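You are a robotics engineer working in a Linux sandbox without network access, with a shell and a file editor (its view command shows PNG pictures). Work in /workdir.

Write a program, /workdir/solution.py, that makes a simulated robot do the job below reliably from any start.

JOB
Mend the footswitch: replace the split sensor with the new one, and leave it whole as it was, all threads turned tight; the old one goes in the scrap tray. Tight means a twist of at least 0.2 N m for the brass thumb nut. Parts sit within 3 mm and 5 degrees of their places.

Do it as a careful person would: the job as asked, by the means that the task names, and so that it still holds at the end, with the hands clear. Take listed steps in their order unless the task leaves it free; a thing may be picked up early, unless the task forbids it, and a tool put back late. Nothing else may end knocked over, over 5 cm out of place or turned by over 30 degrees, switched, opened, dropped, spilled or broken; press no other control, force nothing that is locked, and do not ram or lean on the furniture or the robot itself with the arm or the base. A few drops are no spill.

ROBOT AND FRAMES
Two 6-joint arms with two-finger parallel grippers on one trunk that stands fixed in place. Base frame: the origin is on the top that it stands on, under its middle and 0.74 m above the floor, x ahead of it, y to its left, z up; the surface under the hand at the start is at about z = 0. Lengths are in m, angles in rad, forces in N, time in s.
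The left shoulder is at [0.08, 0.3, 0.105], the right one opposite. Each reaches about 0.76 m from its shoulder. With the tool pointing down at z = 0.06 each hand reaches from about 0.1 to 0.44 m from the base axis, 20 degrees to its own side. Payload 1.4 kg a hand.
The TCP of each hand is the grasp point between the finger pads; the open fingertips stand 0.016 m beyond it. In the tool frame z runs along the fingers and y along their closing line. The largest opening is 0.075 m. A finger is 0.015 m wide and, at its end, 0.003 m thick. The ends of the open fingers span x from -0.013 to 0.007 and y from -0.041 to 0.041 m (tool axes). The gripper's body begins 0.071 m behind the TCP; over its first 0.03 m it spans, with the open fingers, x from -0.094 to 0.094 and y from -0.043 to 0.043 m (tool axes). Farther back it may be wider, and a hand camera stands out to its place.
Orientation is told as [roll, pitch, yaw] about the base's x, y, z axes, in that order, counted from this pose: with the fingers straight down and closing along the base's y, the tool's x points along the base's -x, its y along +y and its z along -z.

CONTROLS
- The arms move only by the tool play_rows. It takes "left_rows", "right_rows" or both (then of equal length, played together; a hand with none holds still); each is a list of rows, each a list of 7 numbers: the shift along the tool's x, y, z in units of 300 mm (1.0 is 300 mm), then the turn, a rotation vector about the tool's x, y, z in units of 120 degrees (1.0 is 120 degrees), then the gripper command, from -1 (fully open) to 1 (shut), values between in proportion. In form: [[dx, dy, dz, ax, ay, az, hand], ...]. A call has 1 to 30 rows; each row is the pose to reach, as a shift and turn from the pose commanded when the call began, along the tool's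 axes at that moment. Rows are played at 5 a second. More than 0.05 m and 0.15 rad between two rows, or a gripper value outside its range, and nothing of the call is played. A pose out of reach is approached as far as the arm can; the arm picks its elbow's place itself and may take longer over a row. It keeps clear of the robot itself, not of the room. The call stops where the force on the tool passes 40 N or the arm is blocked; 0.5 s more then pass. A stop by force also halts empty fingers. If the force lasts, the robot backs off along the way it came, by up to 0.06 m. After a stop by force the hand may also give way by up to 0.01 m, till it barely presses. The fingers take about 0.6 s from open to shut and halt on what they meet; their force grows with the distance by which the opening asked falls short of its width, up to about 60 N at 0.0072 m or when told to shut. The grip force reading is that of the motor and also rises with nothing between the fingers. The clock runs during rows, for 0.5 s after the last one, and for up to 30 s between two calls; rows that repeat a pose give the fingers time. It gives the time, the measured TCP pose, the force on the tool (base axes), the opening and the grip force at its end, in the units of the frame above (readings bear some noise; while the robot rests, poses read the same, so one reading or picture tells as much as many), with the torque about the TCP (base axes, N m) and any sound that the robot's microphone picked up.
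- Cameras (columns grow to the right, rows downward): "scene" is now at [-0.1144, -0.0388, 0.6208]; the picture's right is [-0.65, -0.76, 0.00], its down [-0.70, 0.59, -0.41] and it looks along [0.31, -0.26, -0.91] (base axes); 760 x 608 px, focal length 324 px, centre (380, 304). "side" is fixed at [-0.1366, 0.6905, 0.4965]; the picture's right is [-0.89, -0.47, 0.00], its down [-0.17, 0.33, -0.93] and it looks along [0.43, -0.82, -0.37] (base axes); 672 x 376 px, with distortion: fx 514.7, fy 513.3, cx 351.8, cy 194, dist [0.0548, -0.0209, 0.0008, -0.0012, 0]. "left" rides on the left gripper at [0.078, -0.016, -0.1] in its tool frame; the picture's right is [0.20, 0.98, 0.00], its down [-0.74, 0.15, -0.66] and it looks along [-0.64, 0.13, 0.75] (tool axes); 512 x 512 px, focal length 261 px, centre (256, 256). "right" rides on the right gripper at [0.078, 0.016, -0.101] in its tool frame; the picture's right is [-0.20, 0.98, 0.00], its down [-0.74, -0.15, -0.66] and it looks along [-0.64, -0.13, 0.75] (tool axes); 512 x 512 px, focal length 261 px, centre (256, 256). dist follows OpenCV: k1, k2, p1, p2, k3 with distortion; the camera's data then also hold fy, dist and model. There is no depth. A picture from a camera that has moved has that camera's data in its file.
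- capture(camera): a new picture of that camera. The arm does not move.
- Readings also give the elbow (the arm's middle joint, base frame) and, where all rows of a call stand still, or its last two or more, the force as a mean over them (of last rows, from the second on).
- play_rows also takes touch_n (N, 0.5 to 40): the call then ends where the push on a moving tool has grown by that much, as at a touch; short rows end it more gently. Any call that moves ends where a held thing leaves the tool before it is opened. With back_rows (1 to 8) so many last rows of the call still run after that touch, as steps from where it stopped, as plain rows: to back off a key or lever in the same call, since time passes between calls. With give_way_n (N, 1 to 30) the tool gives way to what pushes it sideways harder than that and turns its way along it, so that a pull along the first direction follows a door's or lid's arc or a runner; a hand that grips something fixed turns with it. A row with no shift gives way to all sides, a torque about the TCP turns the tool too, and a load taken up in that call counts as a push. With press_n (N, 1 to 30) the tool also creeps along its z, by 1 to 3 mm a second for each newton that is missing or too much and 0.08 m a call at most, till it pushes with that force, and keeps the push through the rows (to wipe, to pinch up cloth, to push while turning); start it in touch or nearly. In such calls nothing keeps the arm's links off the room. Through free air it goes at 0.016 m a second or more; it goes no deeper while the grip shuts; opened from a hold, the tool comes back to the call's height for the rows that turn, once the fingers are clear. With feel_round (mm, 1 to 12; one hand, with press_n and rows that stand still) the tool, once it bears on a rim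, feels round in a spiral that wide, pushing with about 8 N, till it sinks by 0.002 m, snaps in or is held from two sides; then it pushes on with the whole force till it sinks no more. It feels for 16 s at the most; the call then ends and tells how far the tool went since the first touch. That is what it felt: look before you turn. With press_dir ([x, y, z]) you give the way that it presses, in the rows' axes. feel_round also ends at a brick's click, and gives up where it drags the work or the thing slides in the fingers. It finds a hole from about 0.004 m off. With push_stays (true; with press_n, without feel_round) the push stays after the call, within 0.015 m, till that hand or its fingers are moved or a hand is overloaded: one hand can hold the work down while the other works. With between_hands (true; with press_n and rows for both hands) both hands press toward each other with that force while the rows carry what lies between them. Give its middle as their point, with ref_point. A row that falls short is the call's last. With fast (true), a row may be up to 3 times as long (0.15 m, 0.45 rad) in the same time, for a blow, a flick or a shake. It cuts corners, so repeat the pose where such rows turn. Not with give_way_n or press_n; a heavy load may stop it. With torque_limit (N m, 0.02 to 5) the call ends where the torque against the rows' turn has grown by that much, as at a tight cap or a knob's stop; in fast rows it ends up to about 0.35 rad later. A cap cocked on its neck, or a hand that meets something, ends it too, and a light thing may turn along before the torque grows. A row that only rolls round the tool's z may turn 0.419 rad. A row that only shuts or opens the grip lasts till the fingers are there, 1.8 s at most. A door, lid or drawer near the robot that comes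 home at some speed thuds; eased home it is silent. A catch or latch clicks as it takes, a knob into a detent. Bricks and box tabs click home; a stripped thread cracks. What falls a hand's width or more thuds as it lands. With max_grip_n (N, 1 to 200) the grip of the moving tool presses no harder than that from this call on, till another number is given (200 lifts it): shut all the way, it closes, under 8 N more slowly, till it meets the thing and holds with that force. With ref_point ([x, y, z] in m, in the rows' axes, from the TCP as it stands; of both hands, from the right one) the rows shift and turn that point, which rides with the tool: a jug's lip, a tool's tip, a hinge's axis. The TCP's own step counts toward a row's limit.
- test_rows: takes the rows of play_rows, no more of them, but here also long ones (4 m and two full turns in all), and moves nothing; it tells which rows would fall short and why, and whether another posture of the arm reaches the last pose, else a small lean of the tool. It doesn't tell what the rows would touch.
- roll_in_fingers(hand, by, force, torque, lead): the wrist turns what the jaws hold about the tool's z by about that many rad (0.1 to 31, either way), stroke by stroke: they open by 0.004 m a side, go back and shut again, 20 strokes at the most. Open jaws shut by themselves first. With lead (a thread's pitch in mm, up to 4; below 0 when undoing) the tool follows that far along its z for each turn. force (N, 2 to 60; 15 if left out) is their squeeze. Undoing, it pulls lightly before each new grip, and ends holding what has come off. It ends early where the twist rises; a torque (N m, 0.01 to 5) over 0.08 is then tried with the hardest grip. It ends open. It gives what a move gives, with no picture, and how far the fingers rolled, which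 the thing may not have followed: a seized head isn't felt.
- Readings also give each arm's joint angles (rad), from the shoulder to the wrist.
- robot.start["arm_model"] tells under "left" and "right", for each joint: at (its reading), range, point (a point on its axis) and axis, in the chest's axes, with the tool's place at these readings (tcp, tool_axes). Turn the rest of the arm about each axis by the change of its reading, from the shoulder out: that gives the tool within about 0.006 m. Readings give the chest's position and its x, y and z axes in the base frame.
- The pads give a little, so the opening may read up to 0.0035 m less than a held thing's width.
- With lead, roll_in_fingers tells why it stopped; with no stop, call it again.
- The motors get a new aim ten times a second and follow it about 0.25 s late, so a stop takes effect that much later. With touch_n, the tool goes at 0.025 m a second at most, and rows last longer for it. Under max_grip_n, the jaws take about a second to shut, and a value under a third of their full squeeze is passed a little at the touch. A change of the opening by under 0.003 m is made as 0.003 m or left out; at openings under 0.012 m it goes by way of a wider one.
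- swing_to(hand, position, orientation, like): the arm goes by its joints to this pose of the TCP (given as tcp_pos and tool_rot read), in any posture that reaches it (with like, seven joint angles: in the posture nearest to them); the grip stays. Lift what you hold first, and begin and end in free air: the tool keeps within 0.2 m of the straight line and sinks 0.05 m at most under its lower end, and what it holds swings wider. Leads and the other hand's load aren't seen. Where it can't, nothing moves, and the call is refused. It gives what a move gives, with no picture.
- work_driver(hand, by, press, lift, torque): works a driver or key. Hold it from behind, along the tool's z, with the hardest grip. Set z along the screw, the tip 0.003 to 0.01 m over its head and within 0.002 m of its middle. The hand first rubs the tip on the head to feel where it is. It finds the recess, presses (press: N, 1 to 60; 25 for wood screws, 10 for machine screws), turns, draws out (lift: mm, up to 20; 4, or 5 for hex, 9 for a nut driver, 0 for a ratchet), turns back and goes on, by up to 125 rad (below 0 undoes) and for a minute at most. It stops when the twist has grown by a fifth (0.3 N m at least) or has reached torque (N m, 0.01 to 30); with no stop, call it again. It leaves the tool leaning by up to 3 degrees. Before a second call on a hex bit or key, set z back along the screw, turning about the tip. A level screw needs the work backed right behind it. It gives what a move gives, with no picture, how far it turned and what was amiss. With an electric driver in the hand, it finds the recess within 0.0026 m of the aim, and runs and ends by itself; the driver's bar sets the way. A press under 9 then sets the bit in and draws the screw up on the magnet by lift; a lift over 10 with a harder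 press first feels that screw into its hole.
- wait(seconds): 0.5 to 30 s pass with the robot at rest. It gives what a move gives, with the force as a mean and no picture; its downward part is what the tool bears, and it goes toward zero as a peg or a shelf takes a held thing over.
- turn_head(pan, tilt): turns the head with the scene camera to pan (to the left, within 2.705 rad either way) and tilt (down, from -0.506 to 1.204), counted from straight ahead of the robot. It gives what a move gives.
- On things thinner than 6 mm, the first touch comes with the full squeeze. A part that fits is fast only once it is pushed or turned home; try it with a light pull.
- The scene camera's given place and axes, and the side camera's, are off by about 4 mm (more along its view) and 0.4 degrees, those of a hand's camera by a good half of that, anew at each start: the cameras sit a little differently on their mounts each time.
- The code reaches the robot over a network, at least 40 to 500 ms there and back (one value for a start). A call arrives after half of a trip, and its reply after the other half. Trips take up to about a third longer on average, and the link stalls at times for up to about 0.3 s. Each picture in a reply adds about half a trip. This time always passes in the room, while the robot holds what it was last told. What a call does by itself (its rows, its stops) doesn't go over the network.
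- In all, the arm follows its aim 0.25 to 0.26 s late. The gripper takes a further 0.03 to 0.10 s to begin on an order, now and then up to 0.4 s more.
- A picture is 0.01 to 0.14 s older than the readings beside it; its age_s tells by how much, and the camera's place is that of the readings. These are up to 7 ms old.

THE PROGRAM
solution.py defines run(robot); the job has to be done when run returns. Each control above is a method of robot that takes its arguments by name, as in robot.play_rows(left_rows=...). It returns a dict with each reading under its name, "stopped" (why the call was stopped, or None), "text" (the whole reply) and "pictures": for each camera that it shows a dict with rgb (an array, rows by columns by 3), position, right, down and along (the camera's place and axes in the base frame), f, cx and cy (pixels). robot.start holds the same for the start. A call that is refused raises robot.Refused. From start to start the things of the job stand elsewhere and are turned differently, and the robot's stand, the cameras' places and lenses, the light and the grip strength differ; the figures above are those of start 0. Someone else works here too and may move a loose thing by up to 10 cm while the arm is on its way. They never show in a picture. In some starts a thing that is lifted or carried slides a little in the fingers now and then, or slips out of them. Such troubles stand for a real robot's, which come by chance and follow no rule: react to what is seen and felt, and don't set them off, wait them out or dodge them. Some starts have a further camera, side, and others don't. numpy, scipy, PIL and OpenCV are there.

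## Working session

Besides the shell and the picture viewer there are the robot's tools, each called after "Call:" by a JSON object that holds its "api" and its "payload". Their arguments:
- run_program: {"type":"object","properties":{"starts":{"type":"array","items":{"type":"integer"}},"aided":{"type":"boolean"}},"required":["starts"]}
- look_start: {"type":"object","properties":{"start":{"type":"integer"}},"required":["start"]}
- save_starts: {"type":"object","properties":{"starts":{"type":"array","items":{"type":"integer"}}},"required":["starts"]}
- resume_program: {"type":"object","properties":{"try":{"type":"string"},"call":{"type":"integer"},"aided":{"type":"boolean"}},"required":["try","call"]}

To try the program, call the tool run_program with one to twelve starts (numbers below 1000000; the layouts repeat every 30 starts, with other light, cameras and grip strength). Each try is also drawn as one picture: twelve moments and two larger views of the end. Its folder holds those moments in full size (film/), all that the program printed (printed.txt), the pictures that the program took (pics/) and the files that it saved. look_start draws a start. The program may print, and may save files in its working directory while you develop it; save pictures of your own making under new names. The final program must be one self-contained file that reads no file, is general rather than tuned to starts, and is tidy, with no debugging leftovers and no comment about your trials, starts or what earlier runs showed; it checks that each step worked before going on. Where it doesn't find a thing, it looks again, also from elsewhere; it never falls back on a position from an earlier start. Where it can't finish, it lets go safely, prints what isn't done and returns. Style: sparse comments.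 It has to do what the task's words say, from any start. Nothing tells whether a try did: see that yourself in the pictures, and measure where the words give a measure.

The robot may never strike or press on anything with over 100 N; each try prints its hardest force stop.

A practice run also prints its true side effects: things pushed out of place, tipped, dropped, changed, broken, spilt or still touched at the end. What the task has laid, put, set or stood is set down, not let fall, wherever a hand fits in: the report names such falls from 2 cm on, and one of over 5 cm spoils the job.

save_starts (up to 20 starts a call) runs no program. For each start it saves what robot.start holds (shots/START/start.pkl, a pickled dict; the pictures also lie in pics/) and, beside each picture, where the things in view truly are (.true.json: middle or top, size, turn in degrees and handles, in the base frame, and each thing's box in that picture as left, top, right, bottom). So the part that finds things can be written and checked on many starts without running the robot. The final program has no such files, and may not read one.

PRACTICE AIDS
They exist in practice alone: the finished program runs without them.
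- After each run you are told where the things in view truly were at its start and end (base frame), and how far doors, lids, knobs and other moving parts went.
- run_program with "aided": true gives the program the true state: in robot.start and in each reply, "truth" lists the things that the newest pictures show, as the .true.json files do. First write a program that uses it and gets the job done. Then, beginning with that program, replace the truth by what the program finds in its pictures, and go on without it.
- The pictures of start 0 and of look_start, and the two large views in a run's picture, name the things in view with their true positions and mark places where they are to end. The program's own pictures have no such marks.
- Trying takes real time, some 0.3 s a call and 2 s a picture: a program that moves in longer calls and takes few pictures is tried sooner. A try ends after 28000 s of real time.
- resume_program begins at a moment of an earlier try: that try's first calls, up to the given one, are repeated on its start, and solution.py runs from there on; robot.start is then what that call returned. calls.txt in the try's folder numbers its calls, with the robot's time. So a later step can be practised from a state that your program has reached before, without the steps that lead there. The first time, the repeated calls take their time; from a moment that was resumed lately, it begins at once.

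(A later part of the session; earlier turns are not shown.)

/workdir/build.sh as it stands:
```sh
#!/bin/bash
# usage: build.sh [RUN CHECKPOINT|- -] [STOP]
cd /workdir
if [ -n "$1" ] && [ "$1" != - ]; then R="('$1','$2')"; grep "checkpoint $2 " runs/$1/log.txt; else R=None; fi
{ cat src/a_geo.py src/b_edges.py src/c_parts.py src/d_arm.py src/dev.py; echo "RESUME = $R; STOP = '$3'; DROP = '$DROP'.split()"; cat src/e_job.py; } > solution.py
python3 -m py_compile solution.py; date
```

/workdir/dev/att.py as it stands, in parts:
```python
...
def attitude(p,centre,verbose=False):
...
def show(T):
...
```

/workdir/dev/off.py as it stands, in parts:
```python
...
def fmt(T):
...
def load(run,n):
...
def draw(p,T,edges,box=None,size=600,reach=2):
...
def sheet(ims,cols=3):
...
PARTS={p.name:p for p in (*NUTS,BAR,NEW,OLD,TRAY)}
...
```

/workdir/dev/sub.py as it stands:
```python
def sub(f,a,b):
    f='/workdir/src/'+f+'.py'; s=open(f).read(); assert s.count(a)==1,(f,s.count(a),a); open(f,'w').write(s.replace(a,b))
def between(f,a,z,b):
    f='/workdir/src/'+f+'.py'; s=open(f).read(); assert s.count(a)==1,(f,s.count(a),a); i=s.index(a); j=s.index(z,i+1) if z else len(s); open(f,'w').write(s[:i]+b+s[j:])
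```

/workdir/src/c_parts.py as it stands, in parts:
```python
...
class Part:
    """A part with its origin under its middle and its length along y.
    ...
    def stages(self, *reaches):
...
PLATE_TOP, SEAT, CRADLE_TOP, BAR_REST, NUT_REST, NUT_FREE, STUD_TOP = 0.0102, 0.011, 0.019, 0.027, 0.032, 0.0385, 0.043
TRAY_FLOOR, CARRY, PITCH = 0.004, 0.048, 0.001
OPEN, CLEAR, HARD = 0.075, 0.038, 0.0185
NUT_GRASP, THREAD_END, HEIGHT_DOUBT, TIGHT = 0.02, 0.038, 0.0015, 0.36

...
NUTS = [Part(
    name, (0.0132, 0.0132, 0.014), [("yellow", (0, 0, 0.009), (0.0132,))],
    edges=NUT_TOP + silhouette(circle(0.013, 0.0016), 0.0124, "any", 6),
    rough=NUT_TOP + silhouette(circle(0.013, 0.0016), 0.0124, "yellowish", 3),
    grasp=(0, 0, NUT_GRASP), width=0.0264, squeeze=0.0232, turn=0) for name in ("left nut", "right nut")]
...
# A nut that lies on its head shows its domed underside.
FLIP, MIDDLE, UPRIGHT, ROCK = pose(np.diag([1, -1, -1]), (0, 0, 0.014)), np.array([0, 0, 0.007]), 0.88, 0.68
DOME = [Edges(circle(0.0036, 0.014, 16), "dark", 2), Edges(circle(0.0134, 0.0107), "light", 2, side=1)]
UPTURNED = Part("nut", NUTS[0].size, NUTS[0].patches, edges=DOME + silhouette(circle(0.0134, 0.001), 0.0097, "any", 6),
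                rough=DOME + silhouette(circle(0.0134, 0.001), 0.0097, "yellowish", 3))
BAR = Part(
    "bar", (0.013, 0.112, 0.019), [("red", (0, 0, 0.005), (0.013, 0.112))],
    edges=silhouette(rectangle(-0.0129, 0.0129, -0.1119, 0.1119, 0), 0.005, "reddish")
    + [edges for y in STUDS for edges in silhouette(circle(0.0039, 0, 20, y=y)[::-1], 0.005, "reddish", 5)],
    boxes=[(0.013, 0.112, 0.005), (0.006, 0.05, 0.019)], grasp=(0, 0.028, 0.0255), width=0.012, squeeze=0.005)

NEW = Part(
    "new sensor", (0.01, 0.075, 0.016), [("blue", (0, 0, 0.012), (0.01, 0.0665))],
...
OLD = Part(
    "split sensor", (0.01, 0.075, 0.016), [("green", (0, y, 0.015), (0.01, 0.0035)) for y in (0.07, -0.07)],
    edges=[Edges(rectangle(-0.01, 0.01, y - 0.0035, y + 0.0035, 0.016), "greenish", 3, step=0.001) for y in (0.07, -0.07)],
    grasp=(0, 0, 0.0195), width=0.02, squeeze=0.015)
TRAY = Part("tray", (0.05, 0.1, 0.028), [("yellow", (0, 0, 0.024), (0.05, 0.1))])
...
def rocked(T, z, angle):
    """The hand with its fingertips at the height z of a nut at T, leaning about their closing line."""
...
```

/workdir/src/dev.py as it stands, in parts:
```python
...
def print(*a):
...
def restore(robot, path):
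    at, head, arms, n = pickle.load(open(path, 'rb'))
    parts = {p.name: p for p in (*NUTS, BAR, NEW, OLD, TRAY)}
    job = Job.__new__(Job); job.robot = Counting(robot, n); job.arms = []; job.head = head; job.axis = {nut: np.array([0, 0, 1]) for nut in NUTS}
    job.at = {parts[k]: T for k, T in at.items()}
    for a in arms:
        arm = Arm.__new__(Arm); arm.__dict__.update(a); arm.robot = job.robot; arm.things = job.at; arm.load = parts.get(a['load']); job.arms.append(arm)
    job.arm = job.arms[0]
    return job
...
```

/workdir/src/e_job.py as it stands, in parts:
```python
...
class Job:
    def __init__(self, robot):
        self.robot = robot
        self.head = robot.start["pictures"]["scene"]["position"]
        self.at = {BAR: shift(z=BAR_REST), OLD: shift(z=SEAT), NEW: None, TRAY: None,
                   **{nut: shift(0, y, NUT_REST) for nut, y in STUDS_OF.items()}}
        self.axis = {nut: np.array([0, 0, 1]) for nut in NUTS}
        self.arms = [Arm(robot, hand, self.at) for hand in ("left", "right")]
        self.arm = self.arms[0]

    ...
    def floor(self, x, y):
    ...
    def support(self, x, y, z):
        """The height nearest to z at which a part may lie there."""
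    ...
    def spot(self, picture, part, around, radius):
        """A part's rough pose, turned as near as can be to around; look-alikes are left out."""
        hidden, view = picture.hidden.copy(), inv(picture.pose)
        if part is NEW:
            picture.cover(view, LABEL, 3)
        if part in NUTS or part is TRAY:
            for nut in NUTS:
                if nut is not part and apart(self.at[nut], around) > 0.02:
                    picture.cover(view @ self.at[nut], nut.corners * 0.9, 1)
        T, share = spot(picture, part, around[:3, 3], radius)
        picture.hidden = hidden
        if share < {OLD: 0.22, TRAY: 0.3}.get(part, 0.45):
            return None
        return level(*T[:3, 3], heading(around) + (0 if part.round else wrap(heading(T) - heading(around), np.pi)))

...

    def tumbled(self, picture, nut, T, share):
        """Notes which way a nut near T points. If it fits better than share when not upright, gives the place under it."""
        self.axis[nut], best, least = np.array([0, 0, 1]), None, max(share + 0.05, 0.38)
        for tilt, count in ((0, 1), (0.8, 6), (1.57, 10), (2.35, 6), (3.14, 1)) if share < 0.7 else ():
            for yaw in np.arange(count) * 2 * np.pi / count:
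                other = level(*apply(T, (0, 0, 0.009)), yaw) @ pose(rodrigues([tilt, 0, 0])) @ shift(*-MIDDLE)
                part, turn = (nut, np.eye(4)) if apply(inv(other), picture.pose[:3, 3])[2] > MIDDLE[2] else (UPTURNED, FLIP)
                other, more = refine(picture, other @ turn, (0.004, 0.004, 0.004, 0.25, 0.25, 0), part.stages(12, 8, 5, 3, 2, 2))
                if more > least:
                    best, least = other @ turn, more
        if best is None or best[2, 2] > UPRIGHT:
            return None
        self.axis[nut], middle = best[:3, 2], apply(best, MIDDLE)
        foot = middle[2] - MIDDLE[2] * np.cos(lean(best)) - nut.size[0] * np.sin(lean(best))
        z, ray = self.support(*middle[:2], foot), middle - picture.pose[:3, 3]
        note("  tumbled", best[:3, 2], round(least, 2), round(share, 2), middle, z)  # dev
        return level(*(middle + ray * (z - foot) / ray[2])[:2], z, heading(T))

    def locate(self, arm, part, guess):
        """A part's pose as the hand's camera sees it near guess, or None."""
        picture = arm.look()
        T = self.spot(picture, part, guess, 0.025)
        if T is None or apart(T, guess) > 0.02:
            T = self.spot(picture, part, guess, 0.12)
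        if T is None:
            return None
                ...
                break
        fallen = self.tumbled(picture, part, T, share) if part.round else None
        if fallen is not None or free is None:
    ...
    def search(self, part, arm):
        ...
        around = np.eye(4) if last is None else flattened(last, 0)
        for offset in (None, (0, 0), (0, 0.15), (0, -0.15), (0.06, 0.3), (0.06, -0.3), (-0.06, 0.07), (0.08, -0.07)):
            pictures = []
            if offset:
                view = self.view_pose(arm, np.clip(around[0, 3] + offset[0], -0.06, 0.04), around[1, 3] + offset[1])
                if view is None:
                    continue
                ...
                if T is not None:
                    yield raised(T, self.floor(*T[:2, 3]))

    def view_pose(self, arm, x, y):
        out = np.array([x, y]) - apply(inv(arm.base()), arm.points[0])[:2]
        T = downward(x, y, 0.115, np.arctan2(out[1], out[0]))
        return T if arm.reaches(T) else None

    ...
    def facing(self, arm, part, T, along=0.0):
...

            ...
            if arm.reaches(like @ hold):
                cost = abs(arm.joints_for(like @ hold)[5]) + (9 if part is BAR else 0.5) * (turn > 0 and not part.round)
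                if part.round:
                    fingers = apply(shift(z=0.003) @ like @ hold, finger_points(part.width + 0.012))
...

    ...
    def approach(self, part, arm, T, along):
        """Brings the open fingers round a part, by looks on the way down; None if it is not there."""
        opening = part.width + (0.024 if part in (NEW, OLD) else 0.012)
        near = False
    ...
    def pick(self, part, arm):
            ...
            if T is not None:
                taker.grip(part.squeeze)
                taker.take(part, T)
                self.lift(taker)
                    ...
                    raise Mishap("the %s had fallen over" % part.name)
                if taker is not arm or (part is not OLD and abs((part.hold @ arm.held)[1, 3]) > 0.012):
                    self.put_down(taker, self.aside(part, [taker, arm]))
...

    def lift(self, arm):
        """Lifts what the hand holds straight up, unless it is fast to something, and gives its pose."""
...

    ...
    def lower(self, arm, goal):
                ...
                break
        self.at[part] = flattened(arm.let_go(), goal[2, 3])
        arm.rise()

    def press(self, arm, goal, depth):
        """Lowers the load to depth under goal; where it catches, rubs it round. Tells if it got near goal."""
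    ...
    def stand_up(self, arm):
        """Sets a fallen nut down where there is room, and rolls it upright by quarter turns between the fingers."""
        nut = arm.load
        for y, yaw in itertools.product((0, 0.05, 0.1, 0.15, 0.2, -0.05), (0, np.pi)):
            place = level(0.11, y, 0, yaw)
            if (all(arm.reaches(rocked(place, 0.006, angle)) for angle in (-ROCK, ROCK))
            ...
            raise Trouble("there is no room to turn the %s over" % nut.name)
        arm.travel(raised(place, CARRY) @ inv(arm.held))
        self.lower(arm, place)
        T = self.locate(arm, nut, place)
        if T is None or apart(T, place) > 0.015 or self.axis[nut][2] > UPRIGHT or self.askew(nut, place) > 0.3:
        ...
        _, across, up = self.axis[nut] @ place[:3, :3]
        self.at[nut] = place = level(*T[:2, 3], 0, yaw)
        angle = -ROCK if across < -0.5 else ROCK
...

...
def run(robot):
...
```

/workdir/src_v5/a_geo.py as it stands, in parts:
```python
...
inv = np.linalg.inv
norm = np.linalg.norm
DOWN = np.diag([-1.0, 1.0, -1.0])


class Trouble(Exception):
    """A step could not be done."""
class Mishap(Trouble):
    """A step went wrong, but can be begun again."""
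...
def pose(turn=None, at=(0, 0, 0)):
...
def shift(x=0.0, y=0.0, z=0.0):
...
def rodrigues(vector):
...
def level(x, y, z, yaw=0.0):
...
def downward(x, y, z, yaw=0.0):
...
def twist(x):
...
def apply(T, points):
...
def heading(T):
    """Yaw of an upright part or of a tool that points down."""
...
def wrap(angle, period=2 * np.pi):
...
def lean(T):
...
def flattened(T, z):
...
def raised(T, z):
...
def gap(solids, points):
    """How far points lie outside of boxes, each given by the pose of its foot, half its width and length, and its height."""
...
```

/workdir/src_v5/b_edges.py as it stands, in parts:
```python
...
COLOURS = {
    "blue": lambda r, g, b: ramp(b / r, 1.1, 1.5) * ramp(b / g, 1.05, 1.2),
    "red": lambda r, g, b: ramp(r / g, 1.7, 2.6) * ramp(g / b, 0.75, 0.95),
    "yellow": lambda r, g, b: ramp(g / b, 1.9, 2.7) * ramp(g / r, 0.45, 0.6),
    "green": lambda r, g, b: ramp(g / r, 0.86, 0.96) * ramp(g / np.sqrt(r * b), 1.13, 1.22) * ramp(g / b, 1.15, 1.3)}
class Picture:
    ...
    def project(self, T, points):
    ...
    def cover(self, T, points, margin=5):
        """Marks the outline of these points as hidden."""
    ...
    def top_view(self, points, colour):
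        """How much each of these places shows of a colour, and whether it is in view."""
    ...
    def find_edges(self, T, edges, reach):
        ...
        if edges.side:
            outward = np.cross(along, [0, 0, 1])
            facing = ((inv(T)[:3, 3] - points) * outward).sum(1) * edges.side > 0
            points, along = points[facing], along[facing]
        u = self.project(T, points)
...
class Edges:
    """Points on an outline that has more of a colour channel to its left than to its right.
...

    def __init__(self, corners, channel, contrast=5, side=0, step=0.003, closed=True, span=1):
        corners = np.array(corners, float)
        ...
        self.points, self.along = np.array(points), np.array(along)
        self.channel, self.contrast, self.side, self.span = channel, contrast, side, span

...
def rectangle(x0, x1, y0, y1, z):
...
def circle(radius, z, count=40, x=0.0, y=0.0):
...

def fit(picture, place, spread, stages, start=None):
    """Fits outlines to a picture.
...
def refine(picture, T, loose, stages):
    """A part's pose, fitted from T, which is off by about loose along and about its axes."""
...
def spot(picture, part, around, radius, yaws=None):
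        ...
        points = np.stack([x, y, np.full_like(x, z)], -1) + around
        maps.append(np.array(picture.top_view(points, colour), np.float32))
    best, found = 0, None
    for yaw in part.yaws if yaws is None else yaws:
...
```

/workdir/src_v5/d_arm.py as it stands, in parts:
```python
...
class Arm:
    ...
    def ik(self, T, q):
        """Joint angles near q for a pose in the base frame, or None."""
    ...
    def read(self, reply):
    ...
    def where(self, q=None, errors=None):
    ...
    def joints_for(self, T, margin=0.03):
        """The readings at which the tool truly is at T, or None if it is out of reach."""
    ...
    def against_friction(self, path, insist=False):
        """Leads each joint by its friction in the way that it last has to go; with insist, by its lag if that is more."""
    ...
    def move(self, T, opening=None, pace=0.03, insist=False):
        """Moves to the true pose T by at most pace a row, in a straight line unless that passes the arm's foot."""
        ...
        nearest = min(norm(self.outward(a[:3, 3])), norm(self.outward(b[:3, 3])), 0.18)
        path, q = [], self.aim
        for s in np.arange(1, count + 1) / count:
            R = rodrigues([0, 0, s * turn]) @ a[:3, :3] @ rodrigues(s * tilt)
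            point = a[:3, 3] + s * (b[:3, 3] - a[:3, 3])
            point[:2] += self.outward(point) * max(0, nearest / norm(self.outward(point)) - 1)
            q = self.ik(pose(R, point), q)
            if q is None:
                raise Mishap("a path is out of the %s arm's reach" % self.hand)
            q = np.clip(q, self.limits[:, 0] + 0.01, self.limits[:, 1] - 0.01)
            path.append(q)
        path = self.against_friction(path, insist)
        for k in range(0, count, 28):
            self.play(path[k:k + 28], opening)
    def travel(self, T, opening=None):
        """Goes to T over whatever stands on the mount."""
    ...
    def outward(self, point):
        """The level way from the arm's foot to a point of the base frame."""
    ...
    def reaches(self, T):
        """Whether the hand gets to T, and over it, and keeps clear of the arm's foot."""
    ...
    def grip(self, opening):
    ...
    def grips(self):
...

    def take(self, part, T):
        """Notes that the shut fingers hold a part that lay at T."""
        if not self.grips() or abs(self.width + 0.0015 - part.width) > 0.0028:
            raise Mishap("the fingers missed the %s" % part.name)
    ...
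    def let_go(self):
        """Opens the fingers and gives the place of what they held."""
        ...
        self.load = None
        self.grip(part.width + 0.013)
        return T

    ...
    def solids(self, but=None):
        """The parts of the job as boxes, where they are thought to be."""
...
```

View /workdir/pics/a.png

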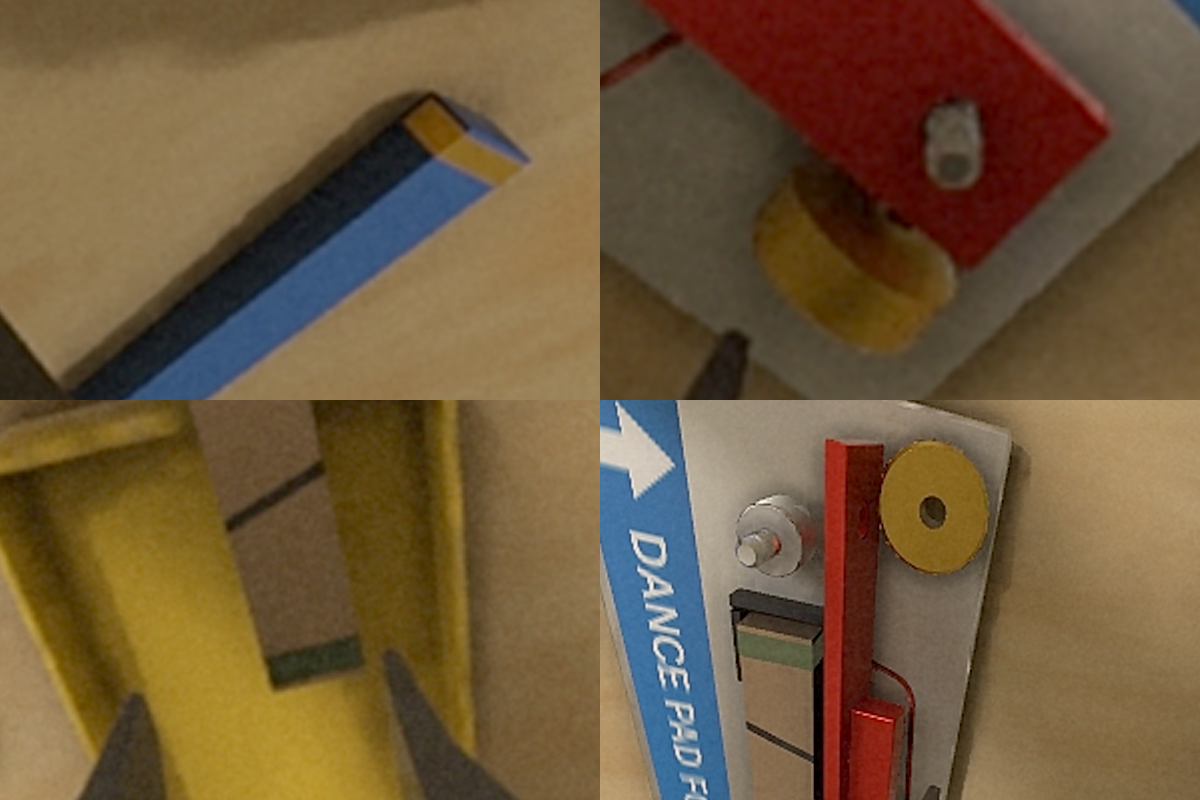

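```bash
cd /workdir; cp -r src src_v6; cat > /tmp/e.py <<'E'
exec(open('/workdir/dev/sub.py').read())
# edges of a box in any attitude
sub('b_edges','''            outward = np.cross(along, [0, 0, 1])
            facing = ((inv(T)[:3, 3] - points) * outward).sum(1) * edges.side > 0
''','''            sight = inv(T)[:3, 3] - points
            facing = ((sight * np.cross(along, edges.up)).sum(1) * edges.side > 0) & (sight @ edges.up > 0)
''')
sub('b_edges','step=0.003, closed=True, span=1):','step=0.003, closed=True, span=1, up=UP):')
sub('b_edges','self.channel, self.contrast, self.side, self.span = channel, contrast, side, span','self.channel, self.contrast, self.side, self.span, self.up = channel, contrast, side, span, up')
sub('a_geo','DOWN = np.diag([-1.0, 1.0, -1.0])\n','DOWN = np.diag([-1.0, 1.0, -1.0])\nUP = np.array([0.0, 0.0, 1.0])\n')
sub('b_edges','''def fit(picture''','''def box_outline(size, channel):
    """The edges that bound a box, however it lies."""
    half, faces = np.multiply(size, (1, 1, 0.5)), []
    for turn in ((0, 0, 0), (1, 0, 0), (2, 0, 0), (-1, 0, 0), (0, 1, 0), (0, -1, 0)):
        R = rodrigues(np.multiply(turn, np.pi / 2))
        x, y, z = abs(half @ R)
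        faces.append(Edges(rectangle(-x, x, -y, y, z) @ R.T + half * UP, channel, 8, side=-1, up=R @ UP))
    return faces


def fit(picture''')
sub('c_parts','''FLIP, MIDDLE, UPRIGHT, ROCK = pose(np.diag([1, -1, -1]), (0, 0, 0.014)), np.array([0, 0, 0.007]), 0.88, 0.68
''','''FLIP = pose(np.diag([1, -1, -1]), (0, 0, 0.014))
''')
sub('c_parts','''NUT_GRASP, THREAD_END''','''UPRIGHT, ROCK, ROLL = 0.88, 0.68, 0.85
NUT_GRASP, THREAD_END''')
sub('c_parts','''NEW = Part(''','''FALLEN_BAR = Part("bar", BAR.size, BAR.patches, edges=[edges for box in BAR.boxes for edges in box_outline(box, "reddish")])

NEW = Part(''')
# arm
between('d_arm','''        path, q = [], self.aim
''','''        path = self.against_friction(path, insist)''','''        path, q = [], self.aim
        for s in np.arange(1, count + 1) / count:
            R = rodrigues([0, 0, s * turn]) @ a[:3, :3] @ rodrigues(s * tilt)
            point = a[:3, 3] + s * (b[:3, 3] - a[:3, 3])
            point[:2] += self.outward(point) * max(0, nearest / norm(self.outward(point)) - 1)
            q = self.ik(pose(R, point), q)
            if q is None:
                path = np.linspace(self.aim, goal, 2 * count + 1)[1:]
                break
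            q = np.clip(q, self.limits[:, 0] + 0.01, self.limits[:, 1] - 0.01)
            path.append(q)
''')
sub('d_arm','for k in range(0, count, 28):','for k in range(0, len(path), 28):')
sub('d_arm','''    def take(self, part, T):
        """Notes that the shut fingers hold a part that lay at T."""
        if not self.grips() or abs(self.width + 0.0015 - part.width) > 0.0028:''','''    def spans(self, part):
        return abs(self.width + 0.0015 - part.width) < 0.0028

    def take(self, part, T):
        """Notes that the shut fingers hold a part that lay at T."""
        if not (self.grips() and self.spans(part)):''')
sub('d_arm','''        self.grip(part.width + 0.013)
''','''        self.grip(max(part.width, self.width) + 0.013)
''')
# job
sub('e_job','self.axis = {nut: np.array([0, 0, 1]) for nut in NUTS}','self.axis = dict.fromkeys(self.at, UP)')
sub('dev',"job.axis = {nut: np.array([0, 0, 1]) for nut in NUTS}","job.axis = dict.fromkeys((*NUTS, BAR, NEW, OLD, TRAY), UP)")
between('e_job','''        T, share = spot(picture, part, around[:3, 3], radius)
''','''        return level(*T[:3, 3], heading(around)''','''        if part in NUTS and self.at[TRAY] is not None:
            picture.cover(view @ raised(self.at[TRAY], 0), TRAY.corners * (1.2, 1.1, 1))
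        T, share = spot(picture, part, around[:3, 3], radius)
        for height in (0.014, 0.028) if part is OLD and share < 0.55 and radius > 0.1 else ():
            other, more = spot(picture, part, around[:3, 3] + height * UP, radius)
            if more > share + 0.1:
                T, share = other, more
        picture.hidden = hidden
        if share < {OLD: 0.22, TRAY: 0.3}.get(part, 0.45 if radius > 0.2 else 0.25):
            return None
''')
between('e_job','''    def tumbled(self''','''    def locate(self''','''    def tumbled(self, picture, part, T, share):
        """Notes where the top of a nut or of the bar near T points. If not up, gives an upright pose in its place."""
        self.axis[part], half = UP, UP * part.size[2] / 2
        if share > 0.7 or part in (NEW, OLD):
            return None
        if part.round:
            tilts = [(yaw, tilt) for tilt, count in ((0, 1), (0.8, 6), (1.57, 10), (2.35, 6), (3.14, 1))
                     for yaw in np.arange(count) * 2 * np.pi / count]
        else:
            tilts = [(0, tilt) for tilt in np.arange(12) * np.pi / 6]
        middle = apply(T, part.patches[0][1])
        ray = middle - picture.pose[:3, 3]
        heights = [T[2, 3]] + [z for z in (PLATE_TOP, NUT_REST) if abs(z - T[2, 3]) > 0.012 and self.floor(*T[:2, 3])]
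        best, least = None, max(share + 0.05, 0.38) if part.round else 0.25
        for (yaw, tilt), z in itertools.product(tilts, heights):
            guess = level(*middle + ray * (z + 0.011 - middle[2]) / ray[2], heading(T) + yaw) @ twist([0, 0, 0, 0, tilt, 0])
            model, turn = part if part.round else FALLEN_BAR, np.eye(4)
            if part.round and guess[:3, 2] @ ray > 0:
                model, turn = UPTURNED, FLIP
            other, more = refine(picture, guess @ shift(*-half) @ turn, (0.004, 0.004, 0.004, 0.25 if part.round else 0.05, 0.25, 0.03),
                                 model.stages(12, 8, 5, 3, 2, 2))
            if more > least:
                best, least = other @ turn, more
        if best is None or best[2, 2] > UPRIGHT:
            return None
        self.axis[part], middle = best[:3, 2], apply(best, half)
        foot = middle[2] - half[2] * np.cos(lean(best)) - part.size[0] * np.sin(lean(best))
        z, ray = self.support(*middle[:2], foot), middle - picture.pose[:3, 3]
        note("  tumbled", best[:3, 2], round(least, 2), round(share, 2), middle, z)  # dev
        return level(*(middle + part.round * ray * (z - foot) / ray[2])[:2], z if part.round else foot, heading(T if part.round else best))

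''')
sub('e_job','fallen = self.tumbled(picture, part, T, share) if part.round else None','fallen = self.tumbled(picture, part, T, share)')
sub('e_job','''        for offset in (None, (0, 0), (0, 0.15), (0, -0.15), (0.06, 0.3), (0.06, -0.3), (-0.06, 0.07), (0.08, -0.07)):''','''        for offset in (None, (0, 0, 0), (0, 0.03, 1), (0, -0.03, -1), (0, 0.15, 0), (0, -0.15, 0),
                       (0.06, 0.3, 0), (0.06, -0.3, 0), (-0.06, 0.07, 0), (0.08, -0.07, 0)):''')
sub('e_job','''                view = self.view_pose(arm, np.clip(around[0, 3] + offset[0], -0.06, 0.04), around[1, 3] + offset[1])
''','''                view = self.view_pose(arm, np.clip(around[0, 3] + offset[0], -0.06, 0.04), around[1, 3] + offset[1], offset[2])
''')
sub('e_job','''                    yield raised(T, self.floor(*T[:2, 3]))''','''                    yield raised(T, max(T[2, 3], self.floor(*T[:2, 3])))''')
sub('e_job','def view_pose(self, arm, x, y):','def view_pose(self, arm, x, y, turn):')
sub('e_job','T = downward(x, y, 0.115, np.arctan2(out[1], out[0]))','T = downward(x, y, 0.115, np.arctan2(out[1], out[0]) + turn)')
sub('e_job','''                cost = abs(arm.joints_for(like @ hold)[5]) + (9 if part is BAR else 0.5) * (turn > 0 and not part.round)
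''','''                cost = abs(arm.joints_for(like @ hold)[5] - (arm.q[5] if arm.load in NUTS else 0))
                cost += (9 if part is BAR else 0.5) * (turn > 0 and not part.round)
''')
sub('e_job','opening = part.width + (0.024 if part in (NEW, OLD) else 0.012)','opening = part.width + (0.012 if part.round else 0.024)')
between('e_job','''                taker.grip(part.squeeze)
''','''                if taker is not arm or''','''                self.seize(taker, part, T)
''')
sub('e_job','''    def lift(self, arm):''','''    def seize(self, arm, part, T):
        """Grips a part at T and lifts it. One that has fallen over is stood up first, to be taken anew."""
        arm.grip(part.squeeze)
        if self.axis[part][2] > UPRIGHT and (part.round or arm.spans(part)):
            arm.take(part, T)
            self.lift(arm)
            return
        arm.grip(np.clip(arm.width - 0.004, 0, part.squeeze))
        if not arm.grips():
            raise Mishap("the fingers missed the %s" % part.name)
        arm.load, arm.held = part, inv(arm.where()) @ T
        self.lift(arm)
        if part is not OLD:
            (self.stand_up if part.round else self.roll_up)(arm)
            raise Mishap("the %s had fallen over" % part.name)

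    def turning_place(self, arm, tools):
        """A free place before the mount where the hand can take the poses that tools gives for it."""
        now = heading(arm.where() @ arm.held)
        for yaw, x, y in itertools.product(sorted((0, np.pi), key=lambda yaw: abs(wrap(yaw - now))),
                                           (0.1, 0.115), (0, 0.05, 0.1, 0.15, 0.2, -0.05)):
            place = level(x, y, 0, yaw)
            room = gap(arm.solids(but=arm.load), apply(place, np.linspace((0, -0.1, 0), (0, 0.1, 0), 20))).min()
            if room > 0.02 and all(arm.reaches(T) for T in [place @ inv(arm.held), *tools(place)]):
                return place
        raise Trouble("there is no room to turn the %s over" % arm.load.name)

    def roll_up(self, arm):
        """Sets a long part that is held on its side down leaning so far that it settles upright."""
        part, T = arm.load, arm.where() @ arm.held
        across, angle = T[0, 0], ROLL * (arm.width < part.width)
        if part is BAR:
            self.tumbled(arm.look(), part, T, 0)
            across, angle = (self.axis[part] + (0.3, 0, 0)) @ T[:3, 0], ROLL * (self.axis[part][2] < UPRIGHT)
        leaning = twist([0, 0, 0.014, 0, -angle * np.sign(across), 0]) @ shift(z=-0.013)
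        place = self.turning_place(arm, lambda place: [place @ leaning @ inv(arm.held)])
        arm.travel(raised(place, CARRY) @ inv(arm.held))
        arm.move(shift(z=0.02) @ place @ leaning @ inv(arm.held))
        self.lower(arm, place @ leaning)
        self.at[part] = place
        arm.move(shift(z=0.06) @ place @ part.hold)

    def lift(self, arm):''')
sub('e_job','''        self.at[part] = flattened(arm.let_go(), goal[2, 3])
''','''        self.at[part] = flattened(arm.let_go(), goal[2, 3])
        if lean(arm.where()) > 0.4:
            arm.move(arm.where() @ shift(z=-0.025), pace=0.005)
''')
between('e_job','''        nut = arm.load
        for y, yaw in itertools''','''        arm.travel(raised(place, CARRY) @ inv(arm.held))
        self.lower(arm, place)
''','''        nut = arm.load
        place = self.turning_place(arm, lambda place: [rocked(place, 0.006, angle) for angle in (-ROCK, ROCK)])
''')
sub('e_job','self.at[nut] = place = level(*T[:2, 3], 0, yaw)','self.at[nut] = place = level(*T[:2, 3], 0, heading(place))')
E
python3 /tmp/e.py && ./build.sh - - && cat > dev/loc2.py <<'E'
exec(open('dev/off.py').read()); exec(open('src/e_job.py').read())
import dev_stub if False else None
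E
cat > dev/loc2.py <<'E'
exec(open('dev/off.py').read()); exec(open('src/e_job.py').read())
class FakeArm:
    def __init__(s,p): s.p=p
    def look(s): s.p.mounted=True; return s.p
def job_of(p):
    j=Job.__new__(Job); j.at={PARTS[k]:T for k,T in p.k['at'].items()}; j.axis=dict.fromkeys(j.at,UP); return j
def true_of(p,name):
    m={'bar':'red pressure bar','new sensor':'sensor','left nut':'brass thumb nut','right nut':'brass thumb nut'}.get(name,name)
    o=np.array([0.257,-0.29,0]) if p.k['base'][1,3]<-0.1 else np.array([0.207,0.06,0])
    return [(((np.array(t['centre'])-o)*1000).round(),t['tilt']) for t in p.k['truth'] if t['name']==m]
def test(run,i,name,guess=None):
    p=load(run,i); j=job_of(p); part=PARTS[name]; t=time.time()
    T=j.locate(FakeArm(p),part,j.at[part] if guess is None else guess)
    print(run[-3:],i,name,fmt(T),j.axis[part].round(2),'%.1fs'%(time.time()-t),'true',[t for t in true_of(p,name) if 'nut' not in name or t[1]>5])
E
cat > /tmp/v.py <<'E'
exec(open('dev/loc2.py').read())
def note(kind,*a):
    if 'tumbled' in kind: print('     ',*a[1:])
for r,i,n in (('108',46,'bar'),('119',42,'bar'),('106',40,'bar'),('106',50,'split sensor'),('106',51,'split sensor'),('106',52,'split sensor'),('113',12,'left nut'),('113',13,'left nut'),('106',12,'left nut'),('106',28,'right nut'),('119',27,'right nut'),('119',28,'right nut'),('121',12,'left nut'),('121',37,'right nut'),('108',12,'left nut')):
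    test('029_start'+r,i,n)
E
python3 /tmp/v.py
```

```text
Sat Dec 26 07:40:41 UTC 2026
      0.65 0.48 [0.03 0.04 0.04] 0.027
108 46 bar [25.8 35.8 23.6|0.0 0.0 0.2] [ 0.97  0.   -0.24] 2.2s true [(array([27.,  9., 25.]), 81)]
      0.69 0.43 [0.02 0.   0.02] 0.0102
119 42 bar [20.8 3.7 4.1|0.0 0.0 -0.1] [ 0.86 -0.    0.51] 2.0s true [(array([21.,  5., 27.]), 59)]
      0.65 0.56 [0.07 0.03 0.01] 0.0
106 40 bar [71.9 29.2 -0.4|0.0 0.0 -0.4] [ 0.55 -0.02  0.83] 1.4s true [(array([70., 30., 14.]), 26)]
106 50 split sensor None [0. 0. 1.] 2.0s true [(array([ -27., -149.,   32.]), 10)]
106 51 split sensor [-14.2 -163.9 0.0|-0.0 0.0 8.2] [0. 0. 1.] 2.0s true [(array([ -27., -149.,   32.]), 10)]
106 52 split sensor None [0. 0. 1.] 2.1s true [(array([ -27., -149.,   32.]), 10)]
      0.48 0.2 [0.02 0.1  0.02] 0.0102
113 12 left nut [24.1 101.7 10.2|0.0 0.0 135.5] [0.99 0.11 0.03] 1.1s true [(array([ 23., 101.,  24.]), 90)]
      0.45 0.2 [0.03 0.1  0.02] 0.0102
113 13 left nut [24.5 100.9 10.2|0.0 0.0 135.5] [1.   0.05 0.03] 1.1s true [(array([ 23., 101.,  24.]), 90)]
      0.61 0.36 [-0.    0.09  0.04] 0.032
106 12 left nut [-2.9 90.5 32.0|0.0 0.0 -131.6] [-0.45 -0.75  0.48] 1.1s true [(array([-3., 91., 45.]), 59)]
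      0.61 0.2 [ 0.02 -0.09  0.02] 0.0102
106 28 right nut [16.6 -88.9 10.2|0.0 0.0 163.8] [ 0.39  0.92 -0.07] 1.1s true [(array([  6., -81.,  45.]), 90)]
      0.44 0.32 [ 0.03 -0.1   0.02] 0.0102
119 27 right nut [26.6 -104.1 10.2|0.0 0.0 -78.2] [ 1.   -0.01 -0.01] 1.2s true [(array([  26., -104.,   24.]), 90)]
      0.49 0.2 [ 0.03 -0.1   0.02] 0.0102
119 28 right nut [26.2 -104.4 10.2|0.0 0.0 -123.2] [ 1.   -0.03 -0.02] 1.2s true [(array([  26., -104.,   24.]), 90)]
      0.49 0.2 [0.03 0.1  0.02] 0.0102
121 12 left nut [25.0 100.4 10.2|0.0 0.0 -168.3] [ 0.99 -0.02  0.14] 1.1s true [(array([ 22., 101.,  24.]), 90)]
      0.57 0.31 [ 0.03 -0.1   0.02] 0.0102
121 37 right nut [25.5 -102.5 10.2|0.0 0.0 113.8] [-0.39  0.14 -0.91] 1.6s true [(array([  24., -102.,   21.]), 26)]
      0.52 0.38 [0.04 0.09 0.02] 0.0102
108 12 left nut [33.4 91.9 10.2|0.0 0.0 97.4] [ 0.99 -0.08 -0.1 ] 1.2s true [(array([33., 91., 24.]), 90)]
```

```bash
cd /workdir; cat > /tmp/v.py <<'E'
exec(open('dev/loc2.py').read())
QUIET=False
def note(kind,*a):
    if 'spot' in kind or not QUIET: print(kind,*[fmt(x) if isinstance(x,np.ndarray) and x.shape==(4,4) else x for x in a])
ims=[]
for i in (51,52):
    p=load('029_start106',i); print('tool',fmt(p.tool)); test('029_start106',i,'split sensor')
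    T=level(-0.027,-0.149,0.024,np.radians(7))@pose(rodrigues([-0.17,0,0]))
    im=np.ascontiguousarray(p.rgb[...,::-1]).astype(np.uint8)
    for u in p.project(inv(p.pose)@T,OLD.corners): cv2.circle(im,tuple(u.astype(int)),1,(255,0,255),-1)
    m=COLOURS['green'](*(x+5 for x in p.planes)); im[m>0.5]=(0,255,0)
    ims.append(im)
sheet(ims,2)
QUIET=True
p=load('029_start106',28)
for z in (0.02,0.045):
    c=np.array([0.006,-0.081,0.045]); ray=c-p.pose[:3,3]; c=c+ray*(z-c[2])/ray[2]
    exec(open('dev/att.py').read().split('QUIET=True')[1])
    print([('%.2f'%s,show(T)) for s,T in attitude(p,c)[:2]])
E
python3 /tmp/v.py
```

```text
tool [-28.6 -212.4 114.6|-0.0 0.4 -53.4]
  spot split sensor None 0
  spot split sensor [-16.0 -163.6 4.0|0.0 0.0 8.0] 0.4
  spot split sensor [-26.0 -157.6 18.0|0.0 0.0 12.0] 0.35
  spot split sensor [-30.0 -151.6 32.0|0.0 0.0 12.0] 0.29
  refine [-15.1 -162.6 2.8|0.0 0.0 8.1] 19 54
  refine [-19.3 -156.5 15.5|-1.8 -0.1 7.3] 19 54
  refine [-23.0 -160.5 36.3|-0.2 -0.0 8.0] 5 54
  refine [-14.2 -163.9 0.0|-0.0 0.0 8.2] 23 54
106 51 split sensor [-14.2 -163.9 0.0|-0.0 0.0 8.2] [0. 0. 1.] 3.3s true [(array([ -27., -149.,   32.]), 10)]
tool [-17.6 -163.6 85.8|-0.0 0.3 -81.8]
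  spot split sensor [-152.0 -337.6 4.0|0.0 0.0 88.0] 0.0
  spot split sensor [-46.0 -147.6 4.0|0.0 0.0 172.0] 0.37
  spot split sensor [-6.0 -143.6 18.0|0.0 0.0 24.0] 0.31
  spot split sensor [-26.0 -149.6 32.0|0.0 0.0 4.0] 0.33
  refine [-47.8 -147.6 3.3|0.1 -0.0 -6.9] 8 54
  refine [-43.1 -142.0 29.5|2.0 0.0 -8.1] 6 32
  refine [-40.3 -135.8 34.0|0.0 0.0 -8.0] 0 9
106 52 split sensor None [0. 0. 1.] 3.1s true [(array([ -27., -149.,   32.]), 10)]
[('0.53', 'c[ 19.1 -89.8  20.8] tilt 94 az 70'), ('0.50', 'c[ 17.4 -88.7  21.2] tilt 84 az -118')]
[('0.45', 'c[  7.2 -80.5  46.2] tilt 84 az -119'), ('0.36', 'c[  5.9 -81.6  44. ] tilt 91 az -96')]
```

View /workdir/pics/a.png

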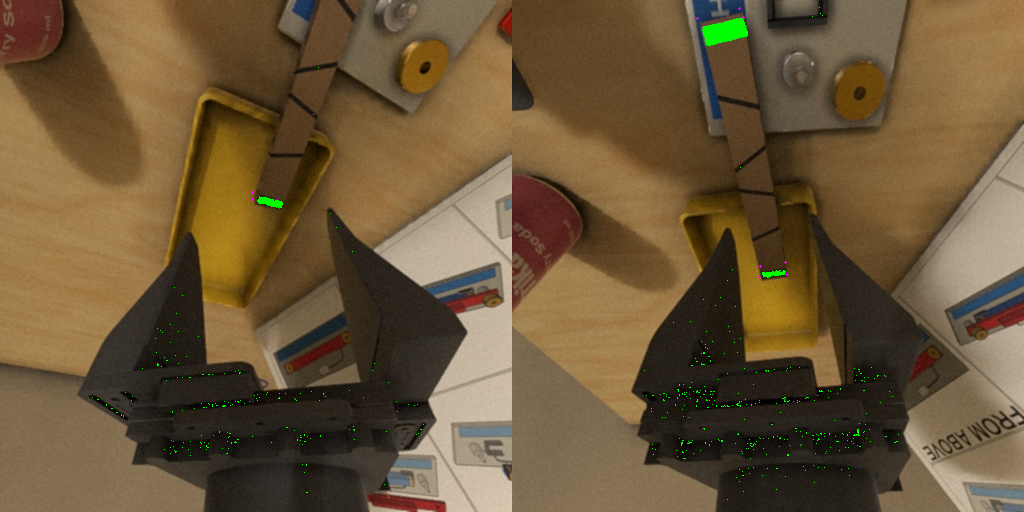

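```bash
cd /workdir; cat > /tmp/e.py <<'E'
exec(open('/workdir/dev/sub.py').read())
sub('b_edges','''        maps.append(np.array(picture.top_view(points, colour), np.float32))
''','''        shown, seen = picture.top_view(points, colour)
        maps.append(np.float32([shown, seen | (part is OLD)]))
''')
sub('e_job','''        for height in (0.014, 0.028) if part is OLD and share < 0.55 and radius > 0.1 else ():
            other, more = spot(picture, part, around[:3, 3] + height * UP, radius)
            if more > share + 0.1:''','''        for z in (0.004, 0.013, 0.022, 0.031) if part is OLD and share < 0.4 and radius > 0.1 else ():
            other, more = spot(picture, part, raised(around, z)[:3, 3], radius)
            if more > share:''')
between('e_job','''        middle = apply(T, part.patches[0][1])
''','''            model, turn =''','''        eye, z = picture.pose[:3, 3], self.floor(*T[:2, 3])
        ray = apply(T, part.patches[0][1]) - eye
        if part.round and gap([(self.at[BAR], BAR.boxes[0])], np.linspace(eye, eye + ray * eye[2] / -ray[2], 150)).min() < 0:
            z = NUT_REST
        middle = eye + ray * (z + 0.011 - eye[2]) / ray[2]
        best, least = None, max(share + 0.05, 0.38) if part.round else 0.25
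        for yaw, tilt in tilts:
            guess = level(*middle, heading(T) + yaw) @ twist([0, 0, 0, 0, tilt, 0])
''')
between('e_job','''        z, ray = self.support(*middle[:2], foot)''','''    def locate(self''','''        z, ray = self.support(*middle[:2], foot), middle - eye
        note("  tumbled", best[:3, 2], round(least, 2), round(share, 2), middle, z)  # dev
        return level(*(middle + part.round * ray * (z - foot) / ray[2])[:2], z, heading(T if part.round else best))

''')
E
python3 /tmp/e.py; cat > /tmp/v.py <<'E'
exec(open('dev/loc2.py').read())
def note(kind,*a):
    if 'spot' in kind and 'split' in a[0] and a[2]>0.15: print('      spot',fmt(a[1]),a[2])
for r,i,n in (('108',46,'bar'),('119',42,'bar'),('106',50,'split sensor'),('106',51,'split sensor'),('106',52,'split sensor'),('121',61,'split sensor'),('121',63,'split sensor'),('113',12,'left nut'),('106',12,'left nut'),('106',28,'right nut'),('119',27,'right nut'),('121',12,'left nut'),('108',12,'left nut')):
    test('029_start'+r,i,n)
E
python3 /tmp/v.py; grep -h "spot split" runs/02[45]*/log.txt | awk '{print $NF}' | sort -n | awk '{a[NR]=$1} END{print NR, a[1],a[2],a[3],a[int(NR/10)],a[int(NR/2)],a[NR]}'
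```

```text
108 46 bar [24.1 17.9 10.2|0.0 0.0 0.2] [-0.54 -0.    0.84] 2.7s true [(array([27.,  9., 25.]), 81)]
119 42 bar [20.8 3.7 10.2|0.0 0.0 -0.1] [ 0.86 -0.    0.51] 2.6s true [(array([21.,  5., 27.]), 59)]
106 50 split sensor None [0. 0. 1.] 4.9s true [(array([ -27., -149.,   32.]), 10)]
106 51 split sensor None [0. 0. 1.] 3.5s true [(array([ -27., -149.,   32.]), 10)]
      spot [-32.0 -149.6 4.0|0.0 0.0 4.0] 0.2
      spot [-32.0 -149.6 4.0|0.0 0.0 4.0] 0.2
      spot [-26.0 -151.6 31.0|0.0 0.0 4.0] 0.29
106 52 split sensor [-26.0 -150.4 26.7|-7.5 0.1 6.7] [0. 0. 1.] 3.0s true [(array([ -27., -149.,   32.]), 10)]
121 61 split sensor None [0. 0. 1.] 3.0s true [(array([ -25., -173.,   36.]), 0)]
      spot [-41.0 -171.5 4.0|0.0 0.0 176.0] 0.16
      spot [-41.0 -171.5 4.0|0.0 0.0 176.0] 0.16
      spot [-25.0 -173.5 22.0|0.0 0.0 12.0] 0.23
      spot [-25.0 -173.5 31.0|0.0 0.0 12.0] 0.54
121 63 split sensor [-25.0 -173.2 29.5|-0.3 -0.1 12.6] [0. 0. 1.] 3.0s true [(array([ -25., -173.,   36.]), 0)]
113 12 left nut [24.1 101.7 10.2|0.0 0.0 135.5] [0.99 0.11 0.03] 0.7s true [(array([ 23., 101.,  24.]), 90)]
106 12 left nut [-2.9 90.5 32.0|0.0 0.0 -131.6] [-0.45 -0.75  0.48] 1.1s true [(array([-3., 91., 45.]), 59)]
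106 28 right nut [16.6 -88.9 10.2|0.0 0.0 163.8] [ 0.39  0.92 -0.07] 1.2s true [(array([  6., -81.,  45.]), 90)]
119 27 right nut [26.6 -104.1 10.2|0.0 0.0 -78.2] [ 1.   -0.01 -0.01] 0.6s true [(array([  26., -104.,   24.]), 90)]
121 12 left nut [25.0 100.4 10.2|0.0 0.0 -168.3] [ 0.99 -0.02  0.14] 0.6s true [(array([ 22., 101.,  24.]), 90)]
108 12 left nut [33.4 91.9 10.2|0.0 0.0 97.4] [ 0.99 -0.08 -0.1 ] 0.5s true [(array([33., 91., 24.]), 90)]
56 0.31 0.31 0.32 0.32 0.56 0.82
```

```bash
cd /workdir; sed -i 's/ray \* eye\[2\] \/ -ray\[2\], 150)).min() < 0:/ray * eye[2] \/ -ray[2], 150)).min() < 0.002:/' src/e_job.py; cat > /tmp/v.py <<'E'
exec(open('dev/loc2.py').read())
import glob
QUIET=True
test('029_start106',28,'right nut'); test('029_start113',12,'left nut'); test('029_start121',12,'left nut')
L=[]
def note(kind,*a):
    if 'spot' in kind: L.append(a[2])
for run in sorted(glob.glob('runs/025*'))+['runs/024_start131','runs/024_start144']:
    lines=open(run+'/log.txt').read().split('\n'); out=[]
    for n,l in enumerate(lines):
        if l.startswith('  pic') and lines[n+1].startswith('  spot split'):
            p=load(run[5:],int(l.split()[1])); j=job_of(p); L.clear()
            T=j.locate(FakeArm(p),OLD,j.at[OLD]); out.append('%s>%s%s z%.0f'%(lines[n+1].split()[-1],L[0],' NONE' if T is None else '',p.tool[2,3]*1000))
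    print(run[-3:],out)
p=load('029_start108',46); ims=[]
for tilt,y in ((1.41,0.009),(-0.57,0.018)):
    T,s=refine(p,level(0.025,y,0.023)@twist([0,0,0,0,tilt,0])@shift(z=-0.0095),(0.004,0.004,0.004,0.05,0.25,0.03),FALLEN_BAR.stages(12,8,5,3,2,2))
    print(fmt(T),s); ims.append(draw(p,T,FALLEN_BAR.edges,box=(60,20,300),size=550))
sheet(ims,2)
E
python3 /tmp/v.py
```

```text
106 28 right nut [8.4 -81.2 27.0|0.0 0.0 163.8] [-0.4  -0.92  0.01] 0.6s true [(array([  6., -81.,  45.]), 90)]
113 12 left nut [24.1 101.7 10.2|0.0 0.0 135.5] [0.99 0.11 0.03] 0.6s true [(array([ 23., 101.,  24.]), 90)]
121 12 left nut [25.0 100.4 10.2|0.0 0.0 -168.3] [ 0.99 -0.02  0.14] 0.6s true [(array([ 22., 101.,  24.]), 90)]
157 ['0.61>0.61 z89', '0.57>0.57 z48', '0.41>0.41 z78']
160 ['0.61>0.61 z90', '0.57>0.57 z48', '0.31>0.28 z77']
171 ['0.56>0.56 z90', '0.51>0.51 z49', '0.38>0.38 z80']
173 ['0.73>0.73 z88', '0.67>0.67 z49', '0.82>0.82 z83']
175 ['0.56>0.56 z90', '0.54>0.54 z50', '0.37>0.37 z78']
176 ['0.73>0.73 z88', '0.61>0.61 z49', '0.72>0.72 z80']
178 ['0.6>0.6 z89', '0.58>0.58 z48', '0.37>0.37 z79']
182 ['0.56>0.56 z90', '0.5>0.5 z49', '0.32>0.32 z77']
131 ['0.7>0.7 z89', '0.61>0.61 z51', '0.59>0.56 z79']
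144 ['0.57>0.57 z88', '0.55>0.55 z48', '0.31>0.31 z77']
[14.6 7.6 21.0|1.9 81.7 0.3] 0.25
[29.2 17.9 16.5|0.2 -32.5 0.0] 0.5853658536585366
```

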